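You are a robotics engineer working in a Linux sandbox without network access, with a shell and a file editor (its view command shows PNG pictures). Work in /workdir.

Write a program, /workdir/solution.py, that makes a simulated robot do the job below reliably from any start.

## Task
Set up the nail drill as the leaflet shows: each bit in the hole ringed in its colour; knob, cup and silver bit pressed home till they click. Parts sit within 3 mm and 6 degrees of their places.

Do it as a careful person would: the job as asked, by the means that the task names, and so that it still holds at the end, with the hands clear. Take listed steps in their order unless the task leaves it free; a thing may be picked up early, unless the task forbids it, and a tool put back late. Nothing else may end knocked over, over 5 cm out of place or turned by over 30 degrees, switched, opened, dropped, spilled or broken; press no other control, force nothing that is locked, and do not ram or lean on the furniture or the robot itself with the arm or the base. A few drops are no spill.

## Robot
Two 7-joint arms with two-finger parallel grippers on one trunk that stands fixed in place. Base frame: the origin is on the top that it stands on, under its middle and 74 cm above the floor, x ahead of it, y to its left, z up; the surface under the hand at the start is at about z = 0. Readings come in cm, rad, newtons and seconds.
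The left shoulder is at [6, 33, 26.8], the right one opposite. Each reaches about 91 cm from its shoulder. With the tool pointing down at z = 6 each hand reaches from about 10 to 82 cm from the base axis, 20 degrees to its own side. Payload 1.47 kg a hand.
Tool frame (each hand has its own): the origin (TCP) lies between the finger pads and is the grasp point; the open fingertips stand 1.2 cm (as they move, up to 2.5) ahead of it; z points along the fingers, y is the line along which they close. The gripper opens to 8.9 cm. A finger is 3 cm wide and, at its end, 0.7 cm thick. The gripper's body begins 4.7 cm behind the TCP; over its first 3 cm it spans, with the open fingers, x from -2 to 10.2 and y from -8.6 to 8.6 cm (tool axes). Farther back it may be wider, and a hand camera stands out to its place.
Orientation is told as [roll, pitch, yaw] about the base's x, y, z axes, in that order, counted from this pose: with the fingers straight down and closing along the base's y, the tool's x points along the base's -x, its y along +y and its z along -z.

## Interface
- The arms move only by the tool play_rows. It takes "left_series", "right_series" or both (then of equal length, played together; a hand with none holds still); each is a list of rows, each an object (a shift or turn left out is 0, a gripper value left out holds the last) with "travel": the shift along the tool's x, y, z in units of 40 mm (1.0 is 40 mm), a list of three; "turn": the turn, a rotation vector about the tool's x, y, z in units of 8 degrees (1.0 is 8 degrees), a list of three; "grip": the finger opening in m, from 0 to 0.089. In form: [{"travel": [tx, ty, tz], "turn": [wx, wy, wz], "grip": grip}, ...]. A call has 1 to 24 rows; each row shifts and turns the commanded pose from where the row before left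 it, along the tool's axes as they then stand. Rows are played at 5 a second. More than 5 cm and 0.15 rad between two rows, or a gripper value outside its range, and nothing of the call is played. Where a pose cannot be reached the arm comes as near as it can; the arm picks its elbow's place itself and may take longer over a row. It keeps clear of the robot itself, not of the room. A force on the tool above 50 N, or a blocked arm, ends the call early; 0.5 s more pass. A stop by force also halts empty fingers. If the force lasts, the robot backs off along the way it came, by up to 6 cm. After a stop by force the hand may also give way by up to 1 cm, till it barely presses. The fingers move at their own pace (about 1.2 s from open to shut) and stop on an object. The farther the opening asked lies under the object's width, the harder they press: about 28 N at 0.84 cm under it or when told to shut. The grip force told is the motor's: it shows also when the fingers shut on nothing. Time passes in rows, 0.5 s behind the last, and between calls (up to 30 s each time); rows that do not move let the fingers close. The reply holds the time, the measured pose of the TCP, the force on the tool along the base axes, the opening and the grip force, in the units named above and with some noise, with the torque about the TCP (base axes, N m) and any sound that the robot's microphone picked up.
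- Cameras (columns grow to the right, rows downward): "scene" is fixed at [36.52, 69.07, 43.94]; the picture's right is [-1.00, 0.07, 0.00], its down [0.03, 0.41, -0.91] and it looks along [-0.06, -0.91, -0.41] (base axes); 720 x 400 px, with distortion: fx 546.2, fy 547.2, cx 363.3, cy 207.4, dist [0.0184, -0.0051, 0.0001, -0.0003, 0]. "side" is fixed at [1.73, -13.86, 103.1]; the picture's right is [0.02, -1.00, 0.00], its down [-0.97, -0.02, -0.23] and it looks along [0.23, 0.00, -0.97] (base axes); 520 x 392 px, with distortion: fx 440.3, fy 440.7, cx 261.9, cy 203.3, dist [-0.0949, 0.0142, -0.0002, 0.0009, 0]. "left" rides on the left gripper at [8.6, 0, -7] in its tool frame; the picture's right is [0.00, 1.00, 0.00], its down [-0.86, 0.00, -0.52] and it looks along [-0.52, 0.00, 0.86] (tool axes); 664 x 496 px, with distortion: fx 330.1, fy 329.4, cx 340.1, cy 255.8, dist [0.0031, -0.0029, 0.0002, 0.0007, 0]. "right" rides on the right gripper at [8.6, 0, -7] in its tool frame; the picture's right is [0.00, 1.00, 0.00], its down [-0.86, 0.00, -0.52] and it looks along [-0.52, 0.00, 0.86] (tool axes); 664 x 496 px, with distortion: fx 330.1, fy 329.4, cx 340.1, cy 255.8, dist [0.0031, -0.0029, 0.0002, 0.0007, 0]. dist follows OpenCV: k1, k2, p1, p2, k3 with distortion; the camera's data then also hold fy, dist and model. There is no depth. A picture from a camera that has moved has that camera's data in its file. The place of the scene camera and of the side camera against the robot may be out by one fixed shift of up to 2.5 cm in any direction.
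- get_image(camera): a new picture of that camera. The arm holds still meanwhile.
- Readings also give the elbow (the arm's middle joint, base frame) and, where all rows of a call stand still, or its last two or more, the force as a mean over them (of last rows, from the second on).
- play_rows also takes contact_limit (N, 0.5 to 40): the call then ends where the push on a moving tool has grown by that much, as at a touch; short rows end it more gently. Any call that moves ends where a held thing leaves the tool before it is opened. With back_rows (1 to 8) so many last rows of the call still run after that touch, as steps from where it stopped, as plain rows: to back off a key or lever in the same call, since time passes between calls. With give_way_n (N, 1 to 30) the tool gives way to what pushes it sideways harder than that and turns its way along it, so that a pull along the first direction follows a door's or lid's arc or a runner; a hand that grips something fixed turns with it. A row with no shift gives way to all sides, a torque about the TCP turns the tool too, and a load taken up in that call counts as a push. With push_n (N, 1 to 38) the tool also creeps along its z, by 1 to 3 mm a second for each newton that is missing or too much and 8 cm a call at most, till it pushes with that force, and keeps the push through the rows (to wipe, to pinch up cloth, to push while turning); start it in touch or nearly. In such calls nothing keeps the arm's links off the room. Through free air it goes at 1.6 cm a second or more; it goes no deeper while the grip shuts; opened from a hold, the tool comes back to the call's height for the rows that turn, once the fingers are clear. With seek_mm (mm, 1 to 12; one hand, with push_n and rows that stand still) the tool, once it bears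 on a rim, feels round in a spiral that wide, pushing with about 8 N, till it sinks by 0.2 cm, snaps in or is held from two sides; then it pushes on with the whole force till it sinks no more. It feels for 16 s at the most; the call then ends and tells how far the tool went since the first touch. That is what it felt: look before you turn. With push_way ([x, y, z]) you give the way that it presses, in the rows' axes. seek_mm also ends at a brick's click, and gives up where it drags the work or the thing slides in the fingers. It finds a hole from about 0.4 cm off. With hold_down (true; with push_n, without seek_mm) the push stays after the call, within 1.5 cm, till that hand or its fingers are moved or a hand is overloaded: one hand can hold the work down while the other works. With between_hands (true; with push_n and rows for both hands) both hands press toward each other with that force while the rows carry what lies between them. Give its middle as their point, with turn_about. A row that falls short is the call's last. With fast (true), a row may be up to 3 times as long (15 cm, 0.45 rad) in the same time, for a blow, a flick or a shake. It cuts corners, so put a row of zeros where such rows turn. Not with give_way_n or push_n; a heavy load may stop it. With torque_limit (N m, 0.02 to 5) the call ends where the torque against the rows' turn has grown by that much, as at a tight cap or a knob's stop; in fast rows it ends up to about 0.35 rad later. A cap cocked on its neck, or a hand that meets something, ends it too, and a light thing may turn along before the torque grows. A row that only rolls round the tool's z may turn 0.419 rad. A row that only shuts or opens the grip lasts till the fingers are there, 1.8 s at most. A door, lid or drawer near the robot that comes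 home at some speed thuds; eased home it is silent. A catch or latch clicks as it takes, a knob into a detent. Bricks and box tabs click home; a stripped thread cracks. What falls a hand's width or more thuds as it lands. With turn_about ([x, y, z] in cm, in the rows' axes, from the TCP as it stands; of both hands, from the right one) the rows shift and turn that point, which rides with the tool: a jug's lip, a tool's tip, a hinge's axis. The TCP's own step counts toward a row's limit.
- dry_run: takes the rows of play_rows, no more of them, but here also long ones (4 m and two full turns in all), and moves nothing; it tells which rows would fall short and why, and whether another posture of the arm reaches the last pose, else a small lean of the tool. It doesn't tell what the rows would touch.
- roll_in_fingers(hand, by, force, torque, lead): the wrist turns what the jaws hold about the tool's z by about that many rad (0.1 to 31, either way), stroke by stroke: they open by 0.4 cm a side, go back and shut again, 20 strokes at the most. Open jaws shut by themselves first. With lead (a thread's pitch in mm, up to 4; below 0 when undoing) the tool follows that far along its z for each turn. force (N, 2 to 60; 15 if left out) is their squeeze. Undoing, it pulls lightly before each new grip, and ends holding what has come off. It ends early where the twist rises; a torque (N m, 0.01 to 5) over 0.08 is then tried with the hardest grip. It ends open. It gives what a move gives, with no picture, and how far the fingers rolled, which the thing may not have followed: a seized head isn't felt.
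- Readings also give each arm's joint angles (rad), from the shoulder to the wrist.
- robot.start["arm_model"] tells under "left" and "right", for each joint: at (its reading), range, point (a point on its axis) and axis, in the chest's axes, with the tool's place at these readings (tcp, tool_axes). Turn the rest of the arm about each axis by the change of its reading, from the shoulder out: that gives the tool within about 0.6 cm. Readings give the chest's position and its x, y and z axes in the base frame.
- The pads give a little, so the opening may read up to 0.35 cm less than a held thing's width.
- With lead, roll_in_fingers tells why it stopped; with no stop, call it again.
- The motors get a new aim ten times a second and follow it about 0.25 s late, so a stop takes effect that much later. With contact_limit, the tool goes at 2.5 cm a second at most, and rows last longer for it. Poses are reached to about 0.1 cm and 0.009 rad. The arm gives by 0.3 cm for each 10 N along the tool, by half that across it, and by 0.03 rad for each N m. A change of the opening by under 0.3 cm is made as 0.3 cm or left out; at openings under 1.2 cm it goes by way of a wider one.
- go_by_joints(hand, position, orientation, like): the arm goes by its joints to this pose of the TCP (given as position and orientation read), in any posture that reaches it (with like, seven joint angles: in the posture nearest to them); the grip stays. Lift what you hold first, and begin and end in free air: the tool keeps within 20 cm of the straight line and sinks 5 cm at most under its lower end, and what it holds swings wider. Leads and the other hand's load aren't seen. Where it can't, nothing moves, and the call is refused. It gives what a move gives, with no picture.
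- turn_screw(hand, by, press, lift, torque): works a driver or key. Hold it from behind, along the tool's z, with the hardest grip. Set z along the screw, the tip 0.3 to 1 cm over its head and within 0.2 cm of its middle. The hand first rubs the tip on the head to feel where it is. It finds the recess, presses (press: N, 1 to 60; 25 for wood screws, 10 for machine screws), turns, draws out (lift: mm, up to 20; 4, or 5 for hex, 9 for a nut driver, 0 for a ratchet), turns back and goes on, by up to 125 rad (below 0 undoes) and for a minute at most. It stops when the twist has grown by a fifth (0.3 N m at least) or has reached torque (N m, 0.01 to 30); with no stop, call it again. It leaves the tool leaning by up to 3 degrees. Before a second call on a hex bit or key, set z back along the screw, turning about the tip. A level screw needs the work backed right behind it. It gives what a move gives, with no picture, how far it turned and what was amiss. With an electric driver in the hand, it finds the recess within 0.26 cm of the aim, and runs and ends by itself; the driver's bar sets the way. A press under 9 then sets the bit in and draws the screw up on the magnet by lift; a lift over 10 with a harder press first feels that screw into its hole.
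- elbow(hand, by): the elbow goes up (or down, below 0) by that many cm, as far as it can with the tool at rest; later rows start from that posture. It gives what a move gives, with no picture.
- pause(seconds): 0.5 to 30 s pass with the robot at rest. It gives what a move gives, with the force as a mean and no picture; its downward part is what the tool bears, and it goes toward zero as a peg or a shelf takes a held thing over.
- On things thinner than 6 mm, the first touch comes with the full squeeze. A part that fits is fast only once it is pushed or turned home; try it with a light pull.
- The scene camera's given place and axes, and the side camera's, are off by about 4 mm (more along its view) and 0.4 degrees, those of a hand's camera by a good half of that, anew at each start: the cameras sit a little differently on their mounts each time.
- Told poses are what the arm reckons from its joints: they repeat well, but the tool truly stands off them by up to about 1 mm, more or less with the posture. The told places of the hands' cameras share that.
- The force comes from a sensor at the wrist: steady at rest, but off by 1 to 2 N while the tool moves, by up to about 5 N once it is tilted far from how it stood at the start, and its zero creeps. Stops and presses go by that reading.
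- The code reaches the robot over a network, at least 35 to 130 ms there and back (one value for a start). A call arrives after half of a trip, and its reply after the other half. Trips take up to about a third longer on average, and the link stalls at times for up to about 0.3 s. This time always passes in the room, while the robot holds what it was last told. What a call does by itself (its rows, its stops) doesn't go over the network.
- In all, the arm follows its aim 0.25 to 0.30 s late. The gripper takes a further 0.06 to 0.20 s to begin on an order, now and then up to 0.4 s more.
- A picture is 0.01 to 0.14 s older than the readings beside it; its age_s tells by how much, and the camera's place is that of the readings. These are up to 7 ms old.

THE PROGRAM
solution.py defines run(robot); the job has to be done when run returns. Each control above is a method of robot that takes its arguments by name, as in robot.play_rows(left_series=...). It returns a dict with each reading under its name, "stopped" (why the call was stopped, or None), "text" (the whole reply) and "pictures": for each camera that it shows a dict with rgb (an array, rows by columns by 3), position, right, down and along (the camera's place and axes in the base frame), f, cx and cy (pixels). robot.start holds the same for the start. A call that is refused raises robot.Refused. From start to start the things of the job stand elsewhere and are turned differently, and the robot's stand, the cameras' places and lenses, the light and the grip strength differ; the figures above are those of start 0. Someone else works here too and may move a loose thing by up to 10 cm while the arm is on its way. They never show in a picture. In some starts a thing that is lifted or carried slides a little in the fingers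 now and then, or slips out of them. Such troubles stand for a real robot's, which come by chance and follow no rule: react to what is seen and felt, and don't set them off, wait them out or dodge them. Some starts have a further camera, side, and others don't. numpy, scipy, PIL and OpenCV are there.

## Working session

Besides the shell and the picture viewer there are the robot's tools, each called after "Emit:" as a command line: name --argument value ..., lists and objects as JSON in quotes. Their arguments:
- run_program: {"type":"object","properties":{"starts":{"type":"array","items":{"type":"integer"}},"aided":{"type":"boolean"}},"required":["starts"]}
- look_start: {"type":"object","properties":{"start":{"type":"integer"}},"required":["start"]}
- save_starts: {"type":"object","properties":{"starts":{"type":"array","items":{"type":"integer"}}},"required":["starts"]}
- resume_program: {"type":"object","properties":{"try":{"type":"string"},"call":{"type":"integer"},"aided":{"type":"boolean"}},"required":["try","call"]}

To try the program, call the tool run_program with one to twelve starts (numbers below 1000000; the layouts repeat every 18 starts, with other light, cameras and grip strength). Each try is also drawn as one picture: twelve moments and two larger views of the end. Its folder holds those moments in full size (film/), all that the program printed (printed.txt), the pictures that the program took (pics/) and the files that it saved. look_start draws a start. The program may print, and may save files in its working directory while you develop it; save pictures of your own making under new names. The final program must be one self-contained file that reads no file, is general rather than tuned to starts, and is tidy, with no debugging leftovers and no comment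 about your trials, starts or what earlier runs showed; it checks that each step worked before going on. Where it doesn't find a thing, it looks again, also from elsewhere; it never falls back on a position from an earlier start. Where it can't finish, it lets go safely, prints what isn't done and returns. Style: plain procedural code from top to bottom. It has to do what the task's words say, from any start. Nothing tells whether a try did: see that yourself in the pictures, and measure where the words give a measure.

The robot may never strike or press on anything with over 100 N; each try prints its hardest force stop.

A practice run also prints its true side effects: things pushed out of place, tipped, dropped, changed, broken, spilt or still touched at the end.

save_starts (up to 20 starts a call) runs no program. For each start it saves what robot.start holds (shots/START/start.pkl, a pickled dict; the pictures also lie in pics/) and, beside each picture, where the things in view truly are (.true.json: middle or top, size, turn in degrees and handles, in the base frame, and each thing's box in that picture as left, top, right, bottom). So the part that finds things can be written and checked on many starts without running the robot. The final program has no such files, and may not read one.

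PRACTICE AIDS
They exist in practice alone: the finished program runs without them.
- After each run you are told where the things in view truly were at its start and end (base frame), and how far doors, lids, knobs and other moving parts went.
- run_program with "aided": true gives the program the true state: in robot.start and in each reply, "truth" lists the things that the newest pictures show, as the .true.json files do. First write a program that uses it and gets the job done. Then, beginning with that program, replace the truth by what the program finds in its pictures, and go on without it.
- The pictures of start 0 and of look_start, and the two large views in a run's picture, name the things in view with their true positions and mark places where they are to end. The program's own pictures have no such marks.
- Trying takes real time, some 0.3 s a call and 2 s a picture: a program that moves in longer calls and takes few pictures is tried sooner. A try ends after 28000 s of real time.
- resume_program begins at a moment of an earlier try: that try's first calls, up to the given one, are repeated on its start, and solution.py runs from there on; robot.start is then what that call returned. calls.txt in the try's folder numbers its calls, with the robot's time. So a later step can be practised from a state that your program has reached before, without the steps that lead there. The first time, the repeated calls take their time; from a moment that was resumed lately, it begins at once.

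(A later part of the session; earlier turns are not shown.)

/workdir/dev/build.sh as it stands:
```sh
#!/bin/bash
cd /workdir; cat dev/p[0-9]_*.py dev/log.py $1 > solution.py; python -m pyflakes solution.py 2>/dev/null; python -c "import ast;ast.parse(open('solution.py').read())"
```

```bash
cd /workdir && cat dev/p9_job.py
```

```text
# ---------------------------------------------------------------- taking a part

def review(view, wanted):
    """Measures the wanted part anew, and follows any other thing that has been moved."""
    for name, pose in list(W["at"].items()):
        if name not in W["in"] and name not in (wanted, "leaflet", "rest"):
            skip = (name,) + BENEATH.get(name, ())
            score, weight = judge([view], name, pose, skip)
            if weight[0] > 1 and (score[0] < 0.2 or name == W["in"].get(wanted)):
                moved = search([view], name, near=middle_of(name, pose), radius=11, least=0.45, loyalty=1.3)
                log("review", name, score, weight, pp(pose), "->", None if moved is None else pp(moved))  #DEV
                if moved is not None:
                    found_at(name, moved)
    middle, holder, pose = middle_of(wanted, W["at"][wanted]), W["in"].get(wanted), None
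    if holder == "rack":
        along = apply(inv(W["at"]["rack"]), middle)[0]
        pose = search_rack([view], wanted, [min(RACK_SLOTS, key=lambda x: abs(x - along))], 0.14)
    if pose is None:
        holder, pose = None, search([view], wanted, near=middle, radius=2)
    if pose is None:
        W["last seen"][wanted] = middle
        pose = search([view], wanted, near=middle, radius=11)
    log("recheck", wanted, round(max(one[0] for one in W["found"]), 2), pp(W["at"][wanted]), "->", None if pose is None else pp(pose))  #DEV
    if pose is None:
        forget(wanted, middle)
        raise Trouble(f"the {wanted} is not where it was")
    if wanted == "hood" and wanted in W["last seen"]:
        pose = by_red_band([view], pose, W["at"][wanted])
    if W["ends known"] and has_like_ends(wanted, pose) and pose[:3, 2] @ W["at"][wanted][:3, 2] < -0.7:
        pose = reversed_pose(wanted, pose)
    found_at(wanted, pose, holder)


def forget(name, near):
    W["at"].pop(name, None)
    W["in"].pop(name, None)
    W["last seen"][name], W["views"], W["ends known"] = near, [], False
    W["unseen"][:] = 1


def is_held(hand):
    return abs(W["width"][hand] - W["span"] + 0.1) < 0.45


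def squared(name, grip):
    """The grip once the fingers have turned the part along their faces; a ball stays as it is."""
    axis, pivot = grip[:3, 2], apply(grip, Z * GRIPS[kind(name)][0])
    if name == "blue bit" or abs(axis[1]) > 0.9:
        return grip
    return frame(pivot, np.cross(axis, unit(axis * (1, 0, 1)))) @ frame(-pivot) @ grip


def roll_clear(name):
    """Rolls a lying part that the fingers cannot get round away from what hems it in, under their shut tips."""
    plan = plan_roll(name)
    log("roll", name, plan["hand"], round(plan["cost"], 1), plan["stroke"], pp(plan["path"][1]))  #DEV
    if not np.isfinite(plan["cost"]):
        raise Trouble(f"there is no way to take the {name}")
    hand, (above, tool), stroke = plan["hand"], plan["path"], plan["stroke"]
    W["trying"] = hand, tool
    park(other_hand(hand), tool[:3, 3])
    set_width(hand, 0)
    travel(hand, plan["q"])
    move(hand, (shifted(tool, Z * 1.5), 1.5))
    move(hand, (tool, 0.4), (shifted(tool, Z * -0.7), 0.12), contact_limit=3)
    log("roll landing", W["tool"][hand][:3, 3] - tool[:3, 3])  #DEV
    if W["tool"][hand][2, 3] < tool[2, 3] + 0.2:
        play(hand, [{}] * 2 + rows_between(W["tool"][hand], shifted(W["tool"][hand], stroke), 0.25) + [{}] * 2, push_n=4)
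        W["at"][name] = shifted(W["at"][name], stroke / 2)
    rise_clear(hand, 7)
    set_width(hand, OPEN)


def fetch(name, place):
    """Takes up a part so that it can be brought to its place."""
    for count in range(5):
        plan = plan_fetch(name, W["at"][name], place)
        if plan["cost"] > 9:
            others = [plan_fetch(name, W["at"][name], None, manner) for manner in manners(name, W["at"][name])]
            plan = min([plan] + others, key=lambda one: one["cost"] + 5 * (one is not plan))
        hand, opening = plan["hand"], plan["opening"]
        log("plan", name, hand, round(plan["cost"], 1), round(opening, 1), pp(plan["hold"]))  #DEV
        if not np.isfinite(plan["cost"]):
            if count and is_lying(W["at"][name]):
                roll_clear(name)
            if not look_closely(middle_of(name, W["at"][name]), circle(0.8, 5 + count), 17):
                raise Trouble(f"there is no way to take the {name}")
            review(W["views"][-1], name)
            continue
        W["trying"] = hand, plan["path"][1]
        park(other_hand(hand), W["at"][name][:3, 3])
        if abs(W["width"][hand] - opening) > 0.3:
            set_width(hand, opening)
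        travel(hand, plan["q"])
        review(look(hand), name)
        pose = spun_like(name, W["at"][name], plan["path"][1] @ inv(plan["hold"]))
        path = pick_paths(pose[None], plan["hold"][None], plan["length"])[0]
        near = np.linalg.norm(path[0, 1, :3, 3] - plan["path"][1, :3, 3]) < 1.5
        if near and np.linalg.norm(turn_between(path[0, 1], plan["path"][1])) < 0.2 and np.isfinite(
                hand_costs(path, opening, obstacles((name,)))[0]):
            break
    else:
        raise Trouble(f"the {name} cannot be come at")
    above, tool = path[0]
    W["span"], touch = plan["span"], is_lying(pose) and plan["span"] < 2
    move(hand, (between(above, tool, 0.25), 1.5))
    reply = move(hand, (shifted(tool, Z * 0.6), 0.5), (shifted(tool, Z * -0.4 * touch), 0.12 if touch else 0.2), contact_limit=5)
    log("pick landing", W["tool"][hand][:3, 3] - tool[:3, 3])  #DEV
    if W["tool"][hand][2, 3] > tool[2, 3] + 0.4:
        move(hand, (above, 1.5))
        raise Trouble(f"the fingers met something over the {name}: {reply['stopped']}")
    grip = inv(W["tool"][hand]) @ pose
    set_width(hand, 0)
    if not is_held(hand):
        set_width(hand, opening)
        move(hand, (above, 1.5))
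        raise Trouble(f"the fingers did not close on the {name}")
    W["held"][hand], W["ends known"] = (name, squared(name, between(inv(plan["hold"]), grip, 0.5))), False
    del W["at"][name]
    W["in"].pop(name, None)
    rise = above[:3, 3] - tool[:3, 3]
    steady(move(hand, (shifted(W["tool"][hand], 0.35 * rise), 0.5), (shifted(W["tool"][hand], rise), 1.5)), name)


def steady(reply, name):
    if reply["stopped"]:
        raise Trouble(f"stopped with the {name}: {reply['stopped']}")


def rise_clear(hand, height):
    """Straight up; the first step takes up what the arm has given under a push."""
    tool = W["tool"][hand]
    move(hand, (shifted(tool, Z * 1.4), 1.5))
    move(hand, (shifted(W["tool"][hand], Z * (tool[2, 3] + height - W["tool"][hand][2, 3])), 1.5))


def lay_aside(hand, name, place):
    """Leaves the held part on the table, where it can be taken in a better way."""
    plan = plan_aside(hand, name, place)
    if not np.isfinite(plan["cost"]):
        raise Trouble(f"there is no room to lay the {name} down")
    log("aside", name, round(plan["cost"], 1), pp(plan["path"][1]))  #DEV
    W["trying"] = hand, plan["path"][1]
    carry(hand, plan["q"])
    set_down(hand, plan["path"][1])


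def set_down(hand, tool):
    """Lowers the held part until it touches, and leaves it there."""
    move(hand, (shifted(tool, Z * 0.7), 0.4), (shifted(tool, Z * -0.5), 0.12), contact_limit=4)
    name, grip = W["held"].pop(hand)
    found_at(name, W["tool"][hand] @ grip)
    W["last seen"][name] = W["at"][name][:3, 3]
    set_width(hand, W["span"] + LET_GO)
    rise_clear(hand, 5)


# ---------------------------------------------------------------- measuring a part against its seat

def watch(hand, name, place, high, low, anew=False):
    """Brings the other hand's camera to where it sees the part and its seat from a second side, or from a new one.

    The working hand will go between the tool poses high and low.
    """
    before = (W["tool"][other_hand(hand)] @ W["mount"][other_hand(hand)])[:3, 3]
    pose, mouth = shifted(home(place), high[:3, 3] - low[:3, 3]), apply(home(place), Z * place["depth"])
    own = (high @ W["mount"][hand])[:3, 3] - mouth
    distance = 18 + 1.1 * model(name)["reach"]
    slabs, eyes, costs = hand_slabs(high, W["width"][hand]) + occluders(), [], []
    points = np.vstack([pose[:3, 3], mouth + 0.2 * Z, apply(pose, model(name)["skin"])])
    for bearing in np.arange(20) * np.pi / 10:
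        for rise, farther in ((0.35, 0), (0.55, 0), (0.8, 0), (0.45, 8), (0.7, 8)):
            eyes.append(mouth + (distance + farther) * (rot(Z * bearing) @ rot(-Y * rise) @ X))
            unseen = blocked(points, eyes[-1], slabs).any(1)
            across = abs(np.sin(bearing - np.arctan2(own[1], own[0])))
            costs.append(6 * unseen[2:].mean() + 4 * unseen[:2].sum() + 5 * (1 - across) ** 1.5 + farther / 5
                         + anew * np.clip(12 - 0.8 * np.linalg.norm(eyes[-1] - before), 0, 8))
    tools = np.concatenate([viewpoints(other_hand(hand), eye, mouth + 1.5 * Z, 8) for eye in eyes])
    sink = low[:3, 3] - W["tool"][hand][:3, 3]
    wrist = arm_balls(hand, link_poses(hand, W["q"][hand]))[0, 17:]
    reserved = hand_slabs(low, W["width"][hand]) + [post(ball + sink - 4 * Z, ball, 4.5) for ball in wrist]
    crossed = np.maximum(0, SIDE[hand] * (apply(tools, [-25 * Z])[:, 0, 1] - mouth[1]))
    if not stand_at(other_hand(hand), tools, np.repeat(costs, 8) + crossed / 8, reserved):
        print(f"the {name} is watched by one camera only")
    log("watch cost", round(costs[np.linalg.norm(np.array(eyes) - (W["tool"][other_hand(hand)] @ W["mount"][other_hand(hand)])[:3, 3], axis=1).argmin()], 1), "of", round(min(costs), 1))  #DEV


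def tool_for(hand, place, height, aim=(0, 0)):
    """The tool pose that holds the part square over its seat, at a height."""
    name, grip = W["held"][hand]
    return spun_like(name, home(place), W["tool"][hand] @ grip) @ frame((*aim, height)) @ inv(grip)


def height_over(hand, place):
    return (inv(home(place)) @ W["tool"][hand] @ W["held"][hand][1])[2, 3]


def track(views, name, pose, axes, slack, stray, others, tries, enough=0.72):
    """Fits a thing from its expected pose and from others round it; gives the best and how well that is borne out.

    Slack tells how far it is likely to be off along and about the axes, and stray how far after a mishap.
    """
    found = []
    for count in range(tries):
        off = W["dice"].normal(0, stray) * (count > 1)
        start = axes @ frame(off[:3], off[3:]) @ inv(axes) @ pose
        fitted, borne, total = fit(views, name, start, np.divide(stray if count else slack, 3), axes,
                                   others=others, spans=(10, 6, 3, 2))
        colour, seen = np.array([agreement(view, name, fitted[None], 0 * open_pixels(view), others) for view in views])[..., 0].T
        score = borne * (colour @ seen / (seen.sum() + 0.01)) ** 0.5 * min(1, total / 60)
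        change = inv(axes) @ fitted @ inv(pose) @ axes
        surprise = np.sum((np.r_[change[:3, 3], turn_between(np.eye(4), change)] / np.add(slack, 0.003)) ** 2)
        found.append((score * (0.8 + 0.2 * np.exp(-surprise / 8)) * (0.95 if count else 1), score, fitted, count, borne, total))
        if count == 0 and found[0][0] > enough:
            break
    best = max(found, key=lambda one: one[0])
    log("    track", name, np.round([best[1], best[4], best[5]], 2), "try", best[3], "first", round(found[0][1], 2), "moved", (inv(axes) @ best[2] @ inv(pose) @ axes)[:3, 3], np.degrees(turn_between(pose, best[2]) @ axes[:3, :3]))  #DEV
    return best[2], best[1]


def look_at_seat(hand, name, place, pose):
    """Pictures of both hands' cameras, brought into accord by how each shows the part's holder."""
    holder, views = place["holder"], [{**look(one), "shadow": 0.8} for one in (hand, other_hand(hand))]
    others = occluders((holder, name)) + slabs_of(name, pose) * (name != "hood")
    axes = W["at"][holder] @ frame(model(holder)["middle"])
    slack = np.array((0.2, 0.2, 0.15, 0, 0, 0.02 * (holder != "cup")) if holder != "handpiece" else (0.2, 0.2, 0.2, 0.03, 0.03, 0))
    seen, score = track(views, holder, W["at"][holder], axes, slack, 3 * slack, others, 5)
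    if score < 0.25:
        seen = search(views, "base", 2, W["at"]["base"][:3, 3], 11)
        if seen is not None:
            found_at("base", seen)
        raise Trouble(f"the {holder} is not where it was")
    mouth = seen @ place["foot"] @ frame(Z * place["depth"])
    own = align([(views[0], holder, seen)], (0.06, 0.06, 0.06, 0.002, 0.002, 0.002), mouth, others, (4, 3, 2))[0]
    place_at(holder, shifted(seen, (own @ mouth - mouth)[:3, 3]))
    slack = np.array((0.2, 0.2, 0.2, 0.008, 0.008, 0.008))
    seen = track(views[1:], holder, W["at"][holder], views[1]["camera"], slack, 1.5 * slack, others, 6)[0]
    log("    view shifts", (own @ mouth - mouth)[:3, 3], (seen @ inv(W["at"][holder]) @ mouth - mouth)[:3, 3])  #DEV
    views[1]["camera"] = W["at"][holder] @ inv(seen) @ views[1]["camera"]
    return views


def shows_closed_end(views, cup):
    """Whether the pictures show the cup's upper end, and no dark mouth in it."""
    centre, rim = (apply(cup, circle(radius) + 4.4 * Z) for radius in (0.6, 1.47))
    darker = []
    for view in views:
        covered = hidden(view, centre, occluders(("cup",))) | (sample(view["free"], project(view, centre)) < 0.5)
        if not covered.any() and unit(view["camera"][:3, 3] - centre[0]) @ cup[:3, 2] > 0.2:
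            inner, outer = (np.median(sample(shades(view), project(view, ring))[:, 0]) for ring in (centre, rim))
            darker.append(outer - inner)
    log("  mouth", np.round(darker, 2))  #DEV
    return max(darker, default=1) < 0.4


def upended(name, pose):
    return pose @ frame(2 * model(name)["middle"], np.pi * X)


def measure_grip(hand, place, least=0.3, first=False):
    """Finds how the part sits in the fingers; tells how well the pictures bear that out."""
    name, grip = W["held"][hand]
    if not is_held(hand):
        raise Trouble(f"the {name} left the fingers")
    pose, angular = W["tool"][hand] @ grip, name in ("block", "hood")
    views = look_at_seat(hand, name, place, pose)
    axes, slack = pose @ frame(Z * GRIPS[kind(name)][0]), (0.1, 0.06, 0.1, 0.02, 0.035, 0.015 * angular)
    if name == "blue bit":
        slack = (0.1, 0.06, 0.1, 0.12, 0.12, 0)
        seen, score = track(views, name, pose, axes, slack, (0.1, 0.05, 0.1, 0.2, 0.15, 0), occluders(), 30, enough=0.85)
    else:
        seen, score = track(views, name, pose, axes, slack, (0.3, 0.15, 0.4, 0.06, 0.1, 0.03 * angular), occluders(), 12)
    if score < 0.42:
        wide = track(views, name, pose, axes, slack, (0.7, 0.15, 0.8, 0.15, 0.45, 0.03 * angular), occluders(), 40)
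        if wide[1] > max(0.45, score + 0.13):
            seen, score = wide
    if first and name in W["last seen"] and not angular:
        pivot = apply(seen, Z * GRIPS[name][0]) if name.endswith("bit") else middle_of(name, seen)
        turns = [frame(pivot, W["tool"][hand][:3, 1] * np.pi * i / 8) @ frame(-pivot) for i in range(1, 16)]
        turned = max((track(views, name, turn @ seen, turn @ axes, np.multiply(slack, 4), (0.3, 0.05, 0.3, 0, 0.1, 0), occluders(), 7)
< truncated lines 283-284 >
...2], 2))  #DEV
        if turned[1] > max(0.45, score + 0.05):
            (seen, score), W["ends known"] = turned, True
    keep(views, [(name, seen), (place["holder"], W["at"][place["holder"]])])  #DEV
    if score > least:
        if name == "cup" and shows_closed_end(views, seen):
            seen = upended(name, seen)
        if name == "hood" and name in W["last seen"]:
            seen = by_red_band(views, seen, seen)
        W["held"][hand] = name, inv(W["tool"][hand]) @ seen
    log("  part vs seat", round(score, 2), pp(inv(home(place)) @ W["tool"][hand] @ W["held"][hand][1]))  #DEV
    return score


def off_axis(hand, place):
    """How far the held part's foot is off the seat's axis."""
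    return np.linalg.norm(apply(inv(home(place)) @ W["tool"][hand] @ W["held"][hand][1], [0 * Z, Z])[:, :2], axis=1).max()


def has_slid(hand, grip):
    """Whether the held part sits so unlike an earlier grip that its way has to be planned anew."""
    change = inv(grip) @ W["held"][hand][1]
    return change[2, 2] < 0.985 or np.linalg.norm(change[:3, 3]) > 1.2


def measure_seated(hand, name, place):
    """Finds a part that has been let go at its seat; tells how high it stands over it."""
    angular = name in ("block", "hood")
    slack, stray = (0.1, 0.1, 0.15, 0.03, 0.03, 0.01 * angular), (0.15, 0.15, 0.5, 0.06, 0.06, 0.02 * angular)
    for least in (0.45, 0.4, 0.35):
        views = look_at_seat(hand, name, place, W["at"][name])
        axes = W["at"][name] @ frame(Z * place["depth"])
        seen, score = track(views, name, W["at"][name], axes, slack, stray, occluders((name,)), 10)
        keep(views, [(name, seen), (place["holder"], W["at"][place["holder"]])])  #DEV
        log("PLACED", name, round(score, 2), pp(inv(home(place)) @ seen))  #DEV
        offset = inv(home(place)) @ seen
        if name == "cup" and score > 0.3 and shows_closed_end(views, seen):
            found_at(name, upended(name, seen))
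            raise Trouble("the cup stands upside down")
        if score > least and np.linalg.norm(apply(offset, Z * place["depth"])[:2]) < 0.4:
            W["at"][name] = seen if name == "handpiece" else frame(seen[:3, 3], Z * yaw_of(seen))
            return offset[2, 3] + angular * max(0, 7.5 * abs(offset[2, 0]) - 0.1)
        if least > 0.35:
            watch(hand, name, place, W["tool"][hand], shifted(W["tool"][hand], -4.5 * Z), anew=True)
    forget(name, seen[:3, 3])
    raise Trouble(f"the {name} is not seen in its place")


# ---------------------------------------------------------------- putting a part in its place

def bring_over(hand, name, place, limit):
    """Carries a part over its seat, with the other hand watching; if that costs over the limit, it is laid aside."""
    for _ in range(3):
        grip = W["held"][hand][1]
        cost, paths, q = plan_placing(hand, name, inv(grip)[None], place)
        if cost[0] > limit:
            break
        W["trying"] = hand, paths[0, 1]
        carry(hand, q[0])
        for anew in (False, True):
            watch(hand, name, place, tool_for(hand, place, place["depth"] + 0.7), tool_for(hand, place, 0), anew)
            if measure_grip(hand, place, first=True) > 0.35:
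                break
        path = np.array([[tool_for(hand, place, place["depth"] + 4.5), tool_for(hand, place, lowest(hand, place))]])
        if not has_slid(hand, grip) and np.isfinite(hand_costs(path, W["width"][hand] + LET_GO, obstacles((name,)))[0]):
            return steady(move(hand, (tool_for(hand, place, place["depth"] + 4), 0.8)), name)
    lay_aside(hand, name, place)
    raise Trouble(f"the {name} has to be taken anew")


def lowest(hand, place):
    """How near to its seat the held part can be brought."""
    name, grip = W["held"][hand]
    return short_by(name, inv(grip)[None], place)[0]


def downward(hand, place):
    return (W["tool"][hand][:3, :3].T @ -home(place)[:3, 2]).tolist()


def insert(hand, name, place):
    """Lowers a part into or onto its seat by feel, aiming anew where it lands on the rim."""
    depth, slim, grip = place["depth"], name.endswith("bit"), W["held"][hand][1]
    aims = np.array([(0, 0), (0, 0), (0, 0), (1, 0), (-1, 0), (0, 0.8), (0, -0.8)]) * (0.15 if slim else 0.06)
    for count, aim in enumerate(aims[:3] if name in W["last seen"] and not slim else aims):
        if count == 2:
            watch(hand, name, place, tool_for(hand, place, depth + 0.7), tool_for(hand, place, 0), anew=True)
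        for _ in range(3):
            if has_slid(hand, grip):
                raise Trouble(f"the {name} has slid in the fingers")
            if move(hand, (tool_for(hand, place, depth + 0.8), 0.5), contact_limit=6)["stopped"] == "out of reach":
                raise Trouble(f"the arm does not get the {name} to its place")
            measure_grip(hand, place)
            if off_axis(hand, place) < 0.2:
                break
        end = lowest(hand, place) if lowest(hand, place) > 0.2 else -0.25
        legs = [(depth + 0.35, 0.25), (max(depth - 0.5, end), 0.12)]
        legs += [(height, step) for height, step in ((end + 0.55, 0.3), (end, 0.12)) if height < depth - 0.5]
        move(hand, *[(tool_for(hand, place, height, aim), step) for height, step in legs], contact_limit=7)
        log("  inserted to", round(height_over(hand, place), 2), "short", round(lowest(hand, place), 2), "of", depth, pp(inv(home(place)) @ W["tool"][hand] @ W["held"][hand][1]))  #DEV
        if height_over(hand, place) > depth - 0.3 and is_held(hand) and not slim:
            reply = play(hand, [{}] * 4, push_n=8, seek_mm=3, push_way=downward(hand, place))
            log("  sought to", round(height_over(hand, place), 2), pp(inv(home(place)) @ W["tool"][hand] @ W["held"][hand][1]), said(reply))  #DEV
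        if height_over(hand, place) < depth - 0.3:
            if measure_grip(hand, place, 0.45) <= 0.45 or off_axis(hand, place) < 0.4 and height_over(hand, place) < depth - 0.2:
                return
        rise_clear(hand, max(1.4, depth + 0.6 - height_over(hand, place)))
    raise Trouble(f"the {name} does not go in")


def press_on_top(hand, name, place, force):
    """Pushes a part that stands in its seat with the fingertips."""
    width, pose = max(0.0, GRIPS[kind(name)][2] - 1.3) * (name == "cup"), home(place)
    top = apply(W["at"][name], Z * model(name)["edge"][:, 2].max())
    holds = np.array([frame(turn=Y * (np.pi - tilt)) @ frame(-Z * fingertip(width)) for tilt in (0, -0.1, 0.1)])
    paths = pick_paths(frame(top + 0.3 * Z, pose[:3, :3]) @ spins(name), holds)
    cost, paths, q = best_paths(hand, paths, width, obstacles((name,)), np.array([[0], [1], [1]]))
    if np.isfinite(cost.min()):
        park(other_hand(hand))
        travel(hand, q[cost.argmin()])
        set_width(hand, width)
        tool = paths[cost.argmin(), 1]
        move(hand, (shifted(tool, Z * 0.3), 0.5), (shifted(tool, Z * -0.8), 0.12), contact_limit=4)
        reply = play(hand, [{}] * 8, push_n=force, push_way=downward(hand, place))
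        log("  pressed on top", force, W["tool"][hand][:3, 3] - tool[:3, 3], said(reply)[1:])  #DEV
        rise_clear(hand, 4)
        set_width(hand, GRIPS[kind(name)][2] + GAPE)
        watch(hand, name, place, W["tool"][hand], W["tool"][hand])


def deliver(hand, name, place):
    """Puts the held part home, lets go and checks it; one that stands proud is pushed again."""
    clicks = W["clicks"]
    insert(hand, name, place)
    for force in (10, 18, 28):
        if hand in W["held"]:
            for push in (22, 34) if place["click"] else (force,):
                if W["clicks"] == clicks if place["click"] else height_over(hand, place) > lowest(hand, place) + 0.2:
                    reply = play(hand, [{}] * 8, push_n=push, push_way=downward(hand, place))
                    log("  pressed", push, "to", round(height_over(hand, place), 2), said(reply)[1:])  #DEV
            short, grip = lowest(hand, place), W["held"].pop(hand)[1]
            found_at(name, spun_like(name, home(place), W["tool"][hand] @ grip), place["holder"])
            set_width(hand, GRIPS[kind(name)][2] + LET_GO)
            rise_clear(hand, 6.5 if name in ("hood", "handpiece") else 4.5)
        else:
            press_on_top(hand, name, place, force + 10)
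        proud = measure_seated(hand, name, place)
        if proud < 0.3 and W["clicks"] > clicks if place["click"] else proud < 0.2:
            return
        if force < 28 and not place["click"]:
            tool = shifted(W["at"][name] @ inv(grip), Z * max(0, short - proud))
            move(hand, (shifted(tool, Z * 3.5), 1.5))
            move(hand, (tool, 0.3), contact_limit=5)
            set_width(hand, 0)
            W["held"][hand] = name, inv(W["tool"][hand]) @ W["at"].pop(name)
    W["faults"].append(f"the {name} is not pressed home")


def recover():
    """Lifts a held part clear after a mishap, and notes if it has left the fingers."""
    for hand, (name, _) in list(W["held"].items()):
        set_width(hand, 0)
        if not is_held(hand):
            forget(name, W["tool"][hand][:3, 3])
            del W["held"][hand]
            set_width(hand, W["span"] + GAPE)
        if free_room(hand, W["q"][hand], obstacles((name,)))[0] < 2.5:
            rise_clear(hand, 6)


def locate(name, doubted):
    """Looks for a part unless its place is known; where that is doubted, first anywhere else."""
    if doubted and name in W["at"]:
        W["mistaken"] = [(name, middle_of(name, W["at"][name]))]
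        forget(name, W["mistaken"][0][1])
    hunt([name], W["last seen"].get(name, W["at"]["base"][:3, 3]), 15)
    if name not in W["at"] and W["mistaken"]:
        forget(name, W["mistaken"].pop()[1])
        locate(name, False)
    return name in W["at"]


def set_in(name, place):
    """Gets one part into its place, in several attempts if need be; a hold that has failed twice is given up."""
    W["failed"], W["mistaken"], W["ends known"], taken = {hand: [] for hand in HANDS}, [], False, 0
    for attempt in range(12):
        try:
            if not W["held"]:
                if attempt == 4 and name in W["at"]:
                    forget(name, W["at"][name][:3, 3])
                if not locate(name, attempt == 7):
                    return W["faults"].append(f"the {name} is not found")
                taken = attempt
                fetch(name, place)
            hand = next(iter(W["held"]))
            bring_over(hand, name, place, 9 + 2 * attempt if (attempt - taken) % 3 < 2 else -1)
            return deliver(hand, name, place)
        except Trouble as trouble:
            log("TROUBLE", trouble)  #DEV
            print(trouble)
            if "trying" in W:
                hand, tool = W.pop("trying")
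                W["failed"][hand].append(tool)
            recover()
    raise Trouble(f"the {name} could not be set in")


def ring_colours(view, block):
    """The colour of each ring on the block at a pose, in the order of the holes; None if they are not all there."""
    rings = np.c_[HOLES, [BLOCK_TOP] * len(HOLES)][:, None] + circle(0.55)
    pixels = project(view, apply(fit([view], "block", block, ON_TOP)[0], rings))
    tints = np.median(sample(shades(view), pixels), axis=1)[:, 1:]
    unlike = np.linalg.norm(tints[:, None] - [COLOURS[colour][1:3] for colour in RINGS], axis=2)
    holes, chosen = linear_sum_assignment(unlike ** 2)
    log("rings", [RINGS[i] for i in chosen], unlike[holes, chosen], tints.ravel())  #DEV
    return [RINGS[i] for i in chosen] if unlike[holes, chosen].max() < 0.6 else None


def read_rings():
    """The seat of each bit, by the colours of the rings; a block that sits the wrong way round is turned."""
    for turn in (0, 0.4, 0.2):
        block = W["at"].get("block")
        if block is not None and look_closely(apply(block, Z * BLOCK_TOP), [rot(Z * (turn + i * np.pi / 4)) @ X for i in range(8)], 22):
            colours = ring_colours(W["views"][-1], block)
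            if colours:
                return {colour + " bit": seat("block", hole, BLOCK_TOP, 1.5) for colour, hole in zip(colours, HOLES)}
            if ring_colours(W["views"][-1], reversed_pose("block", block)):
                found_at("block", reversed_pose("block", block))
                set_in("block", SEATS["block"])
    raise Trouble("the rings on the block cannot be read")


def let_go_safely():
    """Puts down whatever is still held."""
    for hand, (name, grip) in list(W["held"].items()):
        try:
            lay_aside(hand, name, None)
        except Trouble:
            set_down(hand, shifted(W["tool"][hand], -Z * apply(W["tool"][hand] @ grip, model(name)["skin"])[:, 2].min()))


SEATS = {"block": seat("base", RECESS, BASE_TOP, 0.6),
         "orange sleeve 1": seat("block", PEGS[0], BLOCK_TOP + 1.4, 1.4, hole=False),
         "purple sleeve 1": seat("block", PEGS[2], BLOCK_TOP + 1.4, 1.4, hole=False),
         "orange sleeve 2": seat("block", PEGS[1], BLOCK_TOP + 1.4, 1.4, hole=False),
         "purple sleeve 2": seat("block", PEGS[3], BLOCK_TOP + 1.4, 1.4, hole=False),
         "hood": seat("block", (0, 0), BLOCK_TOP, 1.4, hole=False),
         "knob": seat("base", SHAFT, BASE_TOP + 1, 0.95, hole=False, click=True),
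         "brush": seat("base", BRUSH_HOLE, BASE_TOP, 1.8),
         "cup": seat("base", WELL, BASE_TOP, 0.8, click=True),
         "handpiece": seat("cup", (0, 0), 4.4, 4),
         "silver bit": seat("handpiece", (0, 0), 12, 1.6, click=True)}
BITS = ["red bit", "blue bit", "green bit", "yellow bit", "pink bit", "white bit"]


def run(robot):
    steps, seats = ["block"] + BITS + list(SEATS)[1:], dict(SEATS)
    if not resumed(robot):  #DEV
        begin(robot)
    else:  #DEV
        steps = W.get("steps") or [name for name in steps if name not in W["done"]]  #DEV
        seats.update(W.get("seats") or {c + " bit": seat("block", HOLES[i], BLOCK_TOP, 1.5) for i, c in enumerate("green yellow pink blue white red".split())}, **SEATS)  #DEV
    try:
        if not RESUME:  #DEV
            survey()
            steps[1:7] = sorted(BITS, key=lambda name: not is_lying(W["at"].get(name, np.eye(4))))
        while steps:
            W["steps"], W["seats"] = steps, seats  #DEV
            checkpoint()  #DEV
            if steps[0] not in seats:
                seats.update(read_rings())
            if seats[steps[0]]["holder"] not in W["at"]:
                raise Trouble(f"the {steps[0]} has nothing to go into")
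            set_in(steps[0], seats[steps[0]])
            steps.pop(0)
        for hand in HANDS:
            park(hand)
    except Trouble as trouble:
        W["faults"].append(str(trouble))
        let_go_safely()
    except Exception:  #DEV
        log(_tb.format_exc())  #DEV
    faults = W["faults"] + [f"the {name} is not set in" for name in steps]
    print("Not done: " + "; ".join(faults) if faults else "The nail drill is set up.")
    log("END", faults[:3], len(faults))  #DEV
```

```bash
cd /workdir && dev/build.sh && wc -l solution.py && cat dev/log.py
```

```text
2496 solution.py


# ================================================================ development only
import pickle as _pickle, time as _time, traceback as _tb
_LOG = open("log.txt", "a", buffering=1)
_T0 = _time.time()
_N = [0]
np.set_printoptions(precision=2, suppress=True, linewidth=200)


def log(*a):
    print(f"[{_N[0]:4d} {W.get('clock', 0):6.1f} {_time.time() - _T0:5.0f} cpu{_time.process_time():4.0f}]", *a, file=_LOG)


def pp(p):
    return f"{p[:3, 3].round(2)} z{p[:3, 2].round(3)} yaw{np.degrees(yaw_of(p)):.1f}"


class _Spy:
    def __init__(self, robot):
        self.r, self.start, self.Refused = robot, robot.start, robot.Refused

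    def __getattr__(self, name):
        def call(**k):
            _N[0] += 1
            try:
                r = getattr(self.r, name)(**k)
            except self.Refused as e:
                _N[0] -= 1
                log("   REFUSED", name, str(e)[:200], np.round(k.get("like", 0), 2))
                raise
            W["clock"] = r.get("clock", W.get("clock", 0))
            if "truth" in r:
                W["truth"] = r["truth"]
            if name in ("play_rows", "go_by_joints"):
                h = k.get("hand") or ("left" if "left_series" in k else "right")
                o = {a: b for a, b in k.items() if a not in ("hand", "left_series", "right_series", "position", "orientation", "like")}
                n = len(k.get(h + "_series", []))
                extra = [l for l in r["text"].split("\n") if any(w in l.lower() for w in ("sound", "click", "thud", "short", "left the", "slid", "heard", "seek", "touch"))]
                dq = f" dq{np.abs(np.subtract(k['like'], r[h + '_joint angles'])).max():.2f} q{np.round(r[h + '_joint angles'], 1)}" if "like" in k else ""
                log("   ", name[:4], h[0], n, o or "", r[h + "_position"], "F", r[h + "_contact_force"], "w", r[h + "_width"], "g", r[h + "_gripper_force"], dq,
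                    "STOP " + str(r["stopped"])[:90] if r["stopped"] else "", [e[:200] for e in extra] or "")
            elif name == "dry_run":
                log("    dry", r["text"][:200])
            return r
        return call


_look = look


def look(hand):
    v = _look(hand)
    v["id"] = _N[0]
    d = {k: x for k, x in v.items() if k in ("hand", "rgb", "tool", "camera", "focal", "centre", "dist", "width", "q", "id", "other hand")}
    d["at"], d["held"], d["mount"], d["truth"] = dict(W["at"]), dict(W["held"]), dict(W["mount"]), W.get("truth")
    d["rgb"] = cv2.imencode(".png", d["rgb"])[1]
    _pickle.dump(d, open(f"v{_N[0]:04d}.pkl", "wb"))
    log("    look", hand, pp(v["tool"]))
    return v


_begin = begin


def begin(robot):
    _begin(_Spy(robot))


def keep(views, items):
    """Saves crops with the fitted outlines."""
    ims = []
    for v in views:
        n, p = items[0]
        u = project(v, apply(p, model(n)["skin"]))
        c, h = (u.min(0) + u.max(0)) / 2, max(60, np.ptp(u, axis=0).max() * 0.75)
        s = 200 / h
        M = np.array([[s, 0, 200 - s * c[0]], [0, s, 200 - s * c[1]]])
        im = cv2.warpAffine((255 * (v["rgb"][:, :, ::-1] / 255.) ** 0.7).astype(np.uint8), M, (400, 400), flags=cv2.INTER_CUBIC)
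        for k, (n, p) in enumerate(items):
            loc, st = contours(v, n, p, occluders((n,)))
            for e in project(v, apply(p, loc)) @ M[:, :2].T + M[:, 2]:
                cv2.circle(im, (int(e[0] * 16), int(e[1] * 16)), 12, (0, 255, 0) if k == 0 else (0, 200, 255), -1, cv2.LINE_AA, 4)
        ims.append(im)
    im = np.hstack(ims)
    cv2.putText(im, f"{_N[0]} {items[0][0]}", (4, 14), 0, 0.5, (0, 0, 255), 1)
    cv2.imwrite(f"k{_N[0]:04d}.jpg", im)


RESUME = None
LEFT = [99]


def checkpoint():
    d = {k: v for k, v in W.items() if k not in ("robot", "views", "models", "found")}
    _pickle.dump(d, open(f"c{_N[0]:04d}.pkl", "wb"))
    log("checkpoint")
    LEFT[0] -= 1
    if LEFT[0] < 0:
        raise Trouble("dev stop")


def resumed(robot):
    if RESUME:
        W.update(_pickle.load(open(RESUME, "rb")), robot=_Spy(robot), views=[])
        _N[0] = int(RESUME[-8:-4])
        W.setdefault("refused", {h: [] for h in HANDS})
        W.setdefault("clicks", 0), W.setdefault("faults", []), W.setdefault("mistaken", [])
        W.setdefault("failed", {h: [] for h in HANDS}), W.setdefault("been", {h: [] for h in HANDS})
        note(robot.start)
    return RESUME


def said(reply):
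    return [l[:400] for l in reply["text"].split("\n") if l and not l.startswith(("left_", "right_", "chest", "clock"))]
```

```bash
cd /workdir && cat dev/p8_work.py
```

```text
# ---------------------------------------------------------------- choosing a grip

# Where each part is held: the height on it, how far the fingertips reach past that, and its width there.
GRIPS = {"block": (1.7, 0.55, 5.0), "hood": (4.4, 1.2, 5.7), "knob": (1.05, 0.55, 2.76), "cup": (3.3, 1.0, 3.6),
         "handpiece": (6.3, 0.8, 2.4), "brush": (4.1, 0.8, 1.2), "purple sleeve": (1.45, 0.5, 1.3),
         "orange sleeve": (1.45, 0.5, 1.3), "green bit": (3.3, 0.6, 1.0), "yellow bit": (3.6, 0.75, 1.0),
         "pink bit": (3.05, 0.6, 0.9), "white bit": (3.25, 0.65, 0.8), "silver bit": (3.45, 0.7, 0.7),
         "red bit": (3.2, 0.6, 1.2), "blue bit": (3.15, 0.65, 1.1)}
PAD, GAPE, LET_GO = 3.1, 1.6, 0.7


def seat(holder, spot, mouth, depth, hole=True, click=False):
    """Where a part belongs: in a hole of its holder or over a peg, whose mouth is at the given height."""
    return dict(holder=holder, foot=frame((*spot, mouth - depth)), depth=depth, hole=hole, click=click)


def home(place):
    return W["at"][place["holder"]] @ place["foot"]


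def spins(name, count=16):
    """The turns about its own axis that leave a part the same."""
    count = {"block": 1, "hood": 2}.get(name, count)
    return np.array([frame(turn=Z * 2 * np.pi * i / count) for i in range(count)])


def spun_like(name, pose, like):
    """The same placing of a part, turned about its axis to be as near as can be to another."""
    turn = inv(pose) @ like
    angle = np.arctan2(turn[1, 0] - turn[0, 1], turn[0, 0] + turn[1, 1])
    step = {"base": 2 * np.pi, "block": 2 * np.pi, "hood": np.pi, "rack": np.pi}.get(name, 1e-6)
    return pose @ frame(turn=Z * step * np.round(angle / step))


def is_lying(pose):
    return bool(abs(pose[2, 2]) < 0.7)


def lowest_point(name, pose):
    return apply(pose, model(name)["edge"])[:, 2].min()


def corner_holds(hood):
    """Holds aslant at an upper corner of the overturned hood, by which it is stood on end and from there on its rim."""
    roll = HOOD_ROLLS[np.argmax(np.round((hood @ HOOD_ROLLS)[:, 2, 2]))]
    holds = np.array([roll @ end @ frame((6.9, 0, 4.6), Y * (np.pi + tilt)) @ frame(turn=Z * flip)
                      for tilt, flip in np.radians([(33, 180), (35, 0), (45, 0)]) for end in spins("hood")])
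    return holds, 2.0 * ((hood @ holds)[:, 2, 0] < 0), hood[None], GRIPS["hood"][2]


def manners(name, pose):
    """The manners of holding that are tried on a part that is hemmed in."""
    return ("usual", "askew", "by its ends") if is_lying(pose) and model(name)["reach"] < 4 else ("usual", "askew")


def end_holds(name, pose):
    """Holds straight from above with a finger at either end of a lying part, down to the pads' edge."""
    top = model(name)["edge"][:, 2].max()
    middle = middle_of(name, pose)
    above = middle[2] - lowest_point(name, pose)
    shifts = [(along, 0, min(above - 0.08, 1.0) - fingertip(top)) for along in (0, -0.7, 0.7, -1.2, 1.2)]
    tools = [frame(middle, rot(Z * (np.arctan2(pose[1, 2], pose[0, 2]) + side)) @ TOOL_DOWN) for side in (-np.pi / 2, np.pi / 2)]
    holds = np.array([inv(pose) @ tool @ frame(shift) for tool in tools for shift in shifts])
    return holds, 3 + np.abs(np.tile(shifts, (2, 1))[:, 0]), pose[None], top


def ways_to_hold(name, pose, manner):
    """Tool poses in a part's own frame, what each costs, the poses of the part that they apply to, and its width in them.

    The manner askew takes a part off its middle, or slantwise, so that it turns as the fingers shut.
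    """
    if name == "hood" and pose[2, 2] < 0.7:
        return corner_holds(pose)
    if manner == "by its ends":
        return end_holds(name, pose)
    (height, deep, width), makeshift = GRIPS[kind(name)], manner == "askew"
    holds, costs = [], []

    def add(height, tilt, along, deep, flip, cost):
        for twist in (-0.7, -0.35, 0.35, 0.7) if makeshift and is_lying(pose) and width < 2 else (0,):
            slant = frame(Z * height, X * twist) @ frame(turn=Y * (np.pi - tilt))
            holds.append(slant @ frame((-along, 0, deep - fingertip(width)), Z * flip))
            costs.append(cost + 8 * abs(twist))

    if pose[2, 2] > 0.7:
        for tilt in np.radians([-22, 22, -35, 35] if makeshift else [0, -15, 15, -30, 30, -45]):
            for flip in (0, np.pi) if name == "block" else (0,):
                add(height + 0.7 * abs(tilt) * makeshift, tilt, -np.sign(tilt) * makeshift, deep, flip, 4 * abs(tilt))
        for along in (-6, -4.1, 4.1, 6) if makeshift and width > 4 else ():
            for flip in (0, np.pi):
                add(height, 0, along, deep, flip, abs(along) / 2)
    if pose[2, 2] < -0.7:
        for tilt, along in ((122, 0), (211, -0.4)):
            add(0.3 * height, np.radians(tilt), along, 0.5 * deep, 0, 1)
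    if holds:
        return np.array(holds), np.array(costs), pose @ spins(name), width
    pose = axis_frame(pose[:3, 3], pose[:3, 2])
    above = apply(pose, Z * height)[2] - lowest_point(name, pose) - (0.3 if width > 2 else 0.05)
    deep = min(deep, 0.65 * above)
    for lean in np.radians([-45, -30, -18, -8, 8, 16, 24, 32, 40, 48, 56]):
        sine = abs(np.sin(lean))
        inset = (above + 0.33 * (sine + np.cos(lean) - 1) - deep * np.cos(lean)) / sine
        along, tilt = np.sign(lean) * (min(inset, 2.2) - PAD / 2), np.arccos(pose[2, 2]) - lean
        for flip in (0, np.pi) if inset > 0.4 else ():
            add(height, tilt, along, deep, flip, 0.5 * (flip == 0))
            if lean < -0.2 and not name.endswith("bit"):
                add(height / 3, tilt, along, deep, flip, 2)
            if inset > 1.1 and width < 2:
                add(height, tilt, np.sign(lean) * (0.6 - PAD / 2), deep, flip, 1.5)
    return np.array(holds), np.array(costs), pose[None], width


def best_paths(hand, paths, width, slabs, extra, work=np.zeros(3)):
    """The cost, the path and the first posture of the best path in each row; those that have failed cost more."""
    cost = hand_costs(paths.reshape(-1, *paths.shape[2:]), width, slabs).reshape(paths.shape[:2]) + extra
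    for tool in W["failed"][hand]:
        off = np.linalg.norm((paths[:, :, 1] - tool)[..., :3, :] * (1, 1, 1, 0.15), axis=(2, 3))
        cost += 3 * np.exp(-(off / 0.6) ** 2)
    q, fits = np.zeros((*cost.shape, 7)), np.isfinite(cost)
    if fits.any():
        strain, q[fits] = postures(hand, paths[fits], slabs, idle_posture(other_hand(hand), work))
        cost[fits] += strain
    rows, best = np.arange(len(cost)), cost.argmin(1)
    return cost[rows, best], paths[rows, best], q[rows, best]


def pick_paths(poses, holds, length=4.5):
    """For each hold and each pose of a part: the tool above it, and at it.

    The hand comes aslant from a lying part's foot, and to a part on the table by one of the columns.
    """
    tools, upright = poses[None] @ holds[:, None], poses[0, 2, 2] > 0.7
    by_column = gaps(poses[0, :3, 3] * (1, 1, 0) + 4 * Z, KEEP_OUT) < 5 and not (upright and poses[0, 2, 3] > 0.2)
    aslant = (holds[:, 2, 2] > 0.4)[:, None, None] & is_lying(poses[0]) | by_column
    return np.stack([shifted(tools, length * np.where(aslant, -tools[..., :3, 2], poses[0, :3, 2] if upright else Z)), tools], 2)


def short_by(name, holds, place):
    """How far short of its seat a part has to be let go, for the fingers to stay clear."""
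    corners = [(x, 0, fingertip(GRIPS[kind(name)][2]) - 0.33) for x in (0.33 - PAD / 2, PAD / 2 - 0.33)]
    lowest = apply(holds, corners)[..., 2].min(1) - 0.33
    return np.maximum(0, place["depth"] * place["hole"] + 0.25 - lowest)


def plan_placing(hand, name, holds, place):
    """For each hold, the best way down to the seat: cost, tool poses and first posture."""
    short = short_by(name, holds, place)
    heights = np.c_[0 * short + place["depth"] + (5.5 if name == "hood" else 4.5), short]
    paths = shifted(np.repeat((home(place) @ spins(name)[None] @ holds[:, None])[:, :, None], 2, 2),
                    heights[:, None, :, None] * home(place)[:3, 2])
    makeshift = (np.abs(holds[:, 0, 3]) > 4) | (np.abs(holds[:, 2, 1]) > 0.8)
    extra = np.where((short > place["depth"] - 0.45) | makeshift, np.inf, 2 * short)
    watcher = unit((W["arm"][other_hand(hand)]["point"][0] - home(place)[:3, 3])[:2])
    askew = 1 - np.abs(paths[:, :, 0, :2, 1] @ watcher)
    eyes, mouth = (paths[:, :, 1] @ W["mount"][hand])[..., :3, 3], apply(home(place), Z * (place["depth"] + 0.4))
    blind = blocked(eyes.reshape(-1, 3), mouth, occluders((name,))).any(1).reshape(askew.shape)
    return best_paths(hand, paths, GRIPS[kind(name)][2] + LET_GO, obstacles((name,)), extra[:, None] + askew + blind)


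def plan_fetch(name, pose, place, manner="usual"):
    """The hand, the hold and the opening with which a part can both be taken and be brought to its seat."""
    holds, costs, poses, width = ways_to_hold(name, pose, manner)
    length = 4.5 if manner == "usual" else 7.5
    ways, slabs, plans = pick_paths(poses, holds, length), obstacles((name,)), []
    tools = ways[:, :, 1].reshape(-1, 4, 4)
    for opening in (width + GAPE, width + GAPE / 2):
        free = hand_gaps(tools, width, slabs)[1] > 0.03
        if manner == "askew":
            free &= hand_gaps(tools, opening, slabs_of(name, pose))[1] > 0.03
        extra = np.where(free.reshape(ways.shape[:2]), costs[:, None], np.inf) + 1.5 * (opening < width + GAPE)
        for hand in HANDS:
            cost, paths, q = best_paths(hand, ways, opening, slabs, extra, pose[:3, 3])
            fits = np.isfinite(cost)
            if place and fits.any():
                cost[fits] += plan_placing(hand, name, holds[fits], place)[0]
            best = cost.argmin()
            plans.append(dict(cost=cost[best], hand=hand, hold=holds[best], path=paths[best], q=q[best],
                              opening=opening, span=width, length=length))
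        if min(plan["cost"] for plan in plans) < 5 or gaps(middle_of(name, pose), slabs) > 6:
            break
    return min(plans, key=lambda plan: plan["cost"])


def plan_roll(name):
    """The hand, the way down onto a lying part's top and the stroke by which it is rolled to where there is more room."""
    pose, slabs, (height, _, width) = W["at"][name], obstacles((name,)), GRIPS[kind(name)]
    skin, paths, strokes, gains = apply(pose, model(name)["skin"]), [], [], []
    beside = [one for one in slabs if gaps(middle_of(name, pose) + 0.5 * Z, [one]) < 12]
    for way in np.outer((1, -1), unit(np.cross(pose[:3, 2], Z))):
        for lead in (1.0, 0.5, 0, -0.4):
            for turn in (0, np.pi):
                top = apply(pose, Z * height) + Z * (width / 2 + 0.3 + fingertip(0))
                tool = frame(top - lead * way, rot(Z * (np.arctan2(way[1], way[0]) + turn)) @ TOOL_DOWN)
                stroke = 2 * (1.15 + lead) * way
                room = [gaps(skin + shift + 0.5 * Z, beside or slabs).clip(0, 4).mean() for shift in (0 * way, stroke / 2)]
                free = np.isfinite(hand_costs(shifted(np.array([[shifted(tool, 7 * Z), tool]]), stroke), 0, slabs)[0])
                paths.append([[shifted(tool, 7 * Z), tool]])
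                strokes.append(stroke)
                gains.append([room[1] - room[0] if free and room[1] > room[0] else -np.inf])
    plans = []
    for hand in HANDS:
        cost, ways, q = best_paths(hand, np.array(paths), 0, slabs, -10 * np.array(gains), pose[:3, 3])
        plans.append(dict(cost=cost.min(), hand=hand, path=ways[cost.argmin()], q=q[cost.argmin()], stroke=strokes[cost.argmin()]))
    return min(plans, key=lambda plan: plan["cost"])


def rest_for(name, hold):
    """How a part in that hold is best left on the table: so that the hand comes from above."""
    if name == "hood":
        on_rim, on_end = resting_poses(name)
        rests = [on_rim, *(on_end @ spins(name)), *(on_rim @ HOOD_ROLLS)]
    else:
        kinds = {is_lying(rest): rest for rest in resting_poses(name)[::-1] if lowest_point(name, rest) < 0.1 and rest[2, 2] > -0.7}
        rests = sorted((rest @ roll for rest in kinds.values() for roll in spins(name, 72)), key=lambda rest: (rest @ hold)[2, 2])
    return next((rest for rest in rests if (rest @ hold)[2, 2] < -0.45), np.eye(4))


def plan_aside(hand, name, place):
    """The way down to a bare spot of the table where the held part can be left and then be taken for its seat."""
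    hold, slabs, dice = inv(W["held"][hand][1]), obstacles((name,)), W["dice"]
    room = np.minimum(gaps(GROUND, slabs), 2 * ndimage.distance_transform_edt(W["table"])).astype(np.float32)
    liking = np.minimum(room, 14) - 0.3 * np.linalg.norm(GROUND - (35, 0, 0), axis=2) + dice.normal(0, 3, room.shape)
    spots = GROUND[room > 7][np.argsort(-liking[room > 7])[:12]] * (1, 1, 0)
    rest = rest_for(name, hold)
    place = None if name == "hood" and rest[2, 2] < 0.7 else place
    poses = np.reshape([frame(spot, Z * yaw) @ rest for spot in spots for yaw in np.arange(8) * np.pi / 4], (-1, 4, 4))
    poses = poses[sample(room, (apply(poses, model(name)["skin"]) - GROUND[0, 0])[..., :2] / 2).min(1) > 4]
    plans = []
    if len(poses):
        balls = hand_balls(W["span"] + LET_GO)
        tools = shifted(poses @ hold, Z * np.clip(np.max(balls[:, 3] - apply(rest @ hold, balls[:, :3])[:, 2]), 0.15, 0.6))
        paths = np.stack([shifted(tools, 4.5 * Z), tools], 1)[:, None]
        cost, paths, q = best_paths(hand, paths, W["span"] + LET_GO, slabs, 0)
        for i in np.argsort(cost + dice.random(len(cost)))[:min(12, np.isfinite(cost).sum())]:
            plans.append(dict(cost=cost[i] + plan_fetch(name, poses[i], place)["cost"], path=paths[i], q=q[i]))
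            if plans[-1]["cost"] < 4:
                break
    return min(plans, key=lambda plan: plan["cost"], default=dict(cost=np.inf))
```

```bash
cd /workdir && cat dev/t74.py; cat dev/t73.py | head -50
```

```text
exec(open('/workdir/dev/t73.py').read().split("    out=[]\n")[0]+'''
    print(d[14:],name,pp(T))
    for man in manners(name,T):
        holds,costs,poses,width=ways_to_hold(name,T,man); ways=pick_paths(poses,holds).reshape(-1,2,4,4); slabs=obstacles((name,))
        for op in (width+GAPE,width+GAPE/2):
            c=hand_costs(ways,op,slabs); b,f=hand_gaps(ways[:,1],op,slabs); k=np.argmax(np.minimum(b-0.35,f))
            who={n:np.round([x[0] for x in hand_gaps(ways[k:k+1,1],op,slabs_of(n,p))],2).tolist() for n,p in W['at'].items() if n!=name and min(hand_gaps(ways[k:k+1,1],op,slabs_of(n,p)))[0]<0.17}
            print('  ',man,round(op,1),len(ways),np.isfinite(c).sum(),'best',round(b[k],2),round(f[k],2),who,[np.isfinite(postures(h,ways[np.isfinite(c)],slabs,W['park'][other_hand(h)])[0]).sum() for h in HANDS if np.isfinite(c).any()])
''')
exec(open('/workdir/dev/fake.py').read())
import re
D=pickle.load(open('/workdir/dev/drops.pkl','rb')); last=None
for d,i,name,at,T,c,tilt in D:
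    if (d,name)==last or not re.search(sys.argv[1],f'{d[5:]} {name}'): continue
    last=d,name; setup(int(d.split('start')[1])); load([f for f in sorted(glob.glob(d+'/c*.pkl')) if int(f[-8:-4])<=i][-1])
    v=loadv(f'{d}/v{i:04d}.pkl'); W['at']=dict(v['at']); W['in'].pop(name,None); W['last seen'][name]=at
    if name.endswith('bit'):
        r=resting_poses(name)[0]; h=GRIPS[name][0]; p=frame(turn=Z*(np.arctan2(T[1,2],T[0,2])-np.arctan2(r[1,2],r[0,2])))@r
        T=shifted(p,(apply(T,Z*h)-apply(p,Z*h))*(1,1,0)+Z*(round(lowest_point(name,T)-0.1)*1.0 if c[2]>2 else 0))
        if 6<c[2]: T=shifted(T,Z*(6.4-lowest_point(name,T)))
    W['at'][name]=T; SEATS2[name]=SEATS.get(name) or SEATS2[name]
    out=[]
    def log(*a):
        if a[0] in('plan','aside','TROUBLE','roll'): out.append(' '.join(str(x) for x in a[:5] if 'yaw' not in str(x)).replace(name+' ','').replace('TROUBLE','T'))
    _p=print
    def print(*a): pass
    t=time.time(); job([(name,SEATS2[name])]); print=_p
    print(d[14:],name,round(time.time()-t),[o for o in out if 'anew' not in o][:9],flush=True)
```

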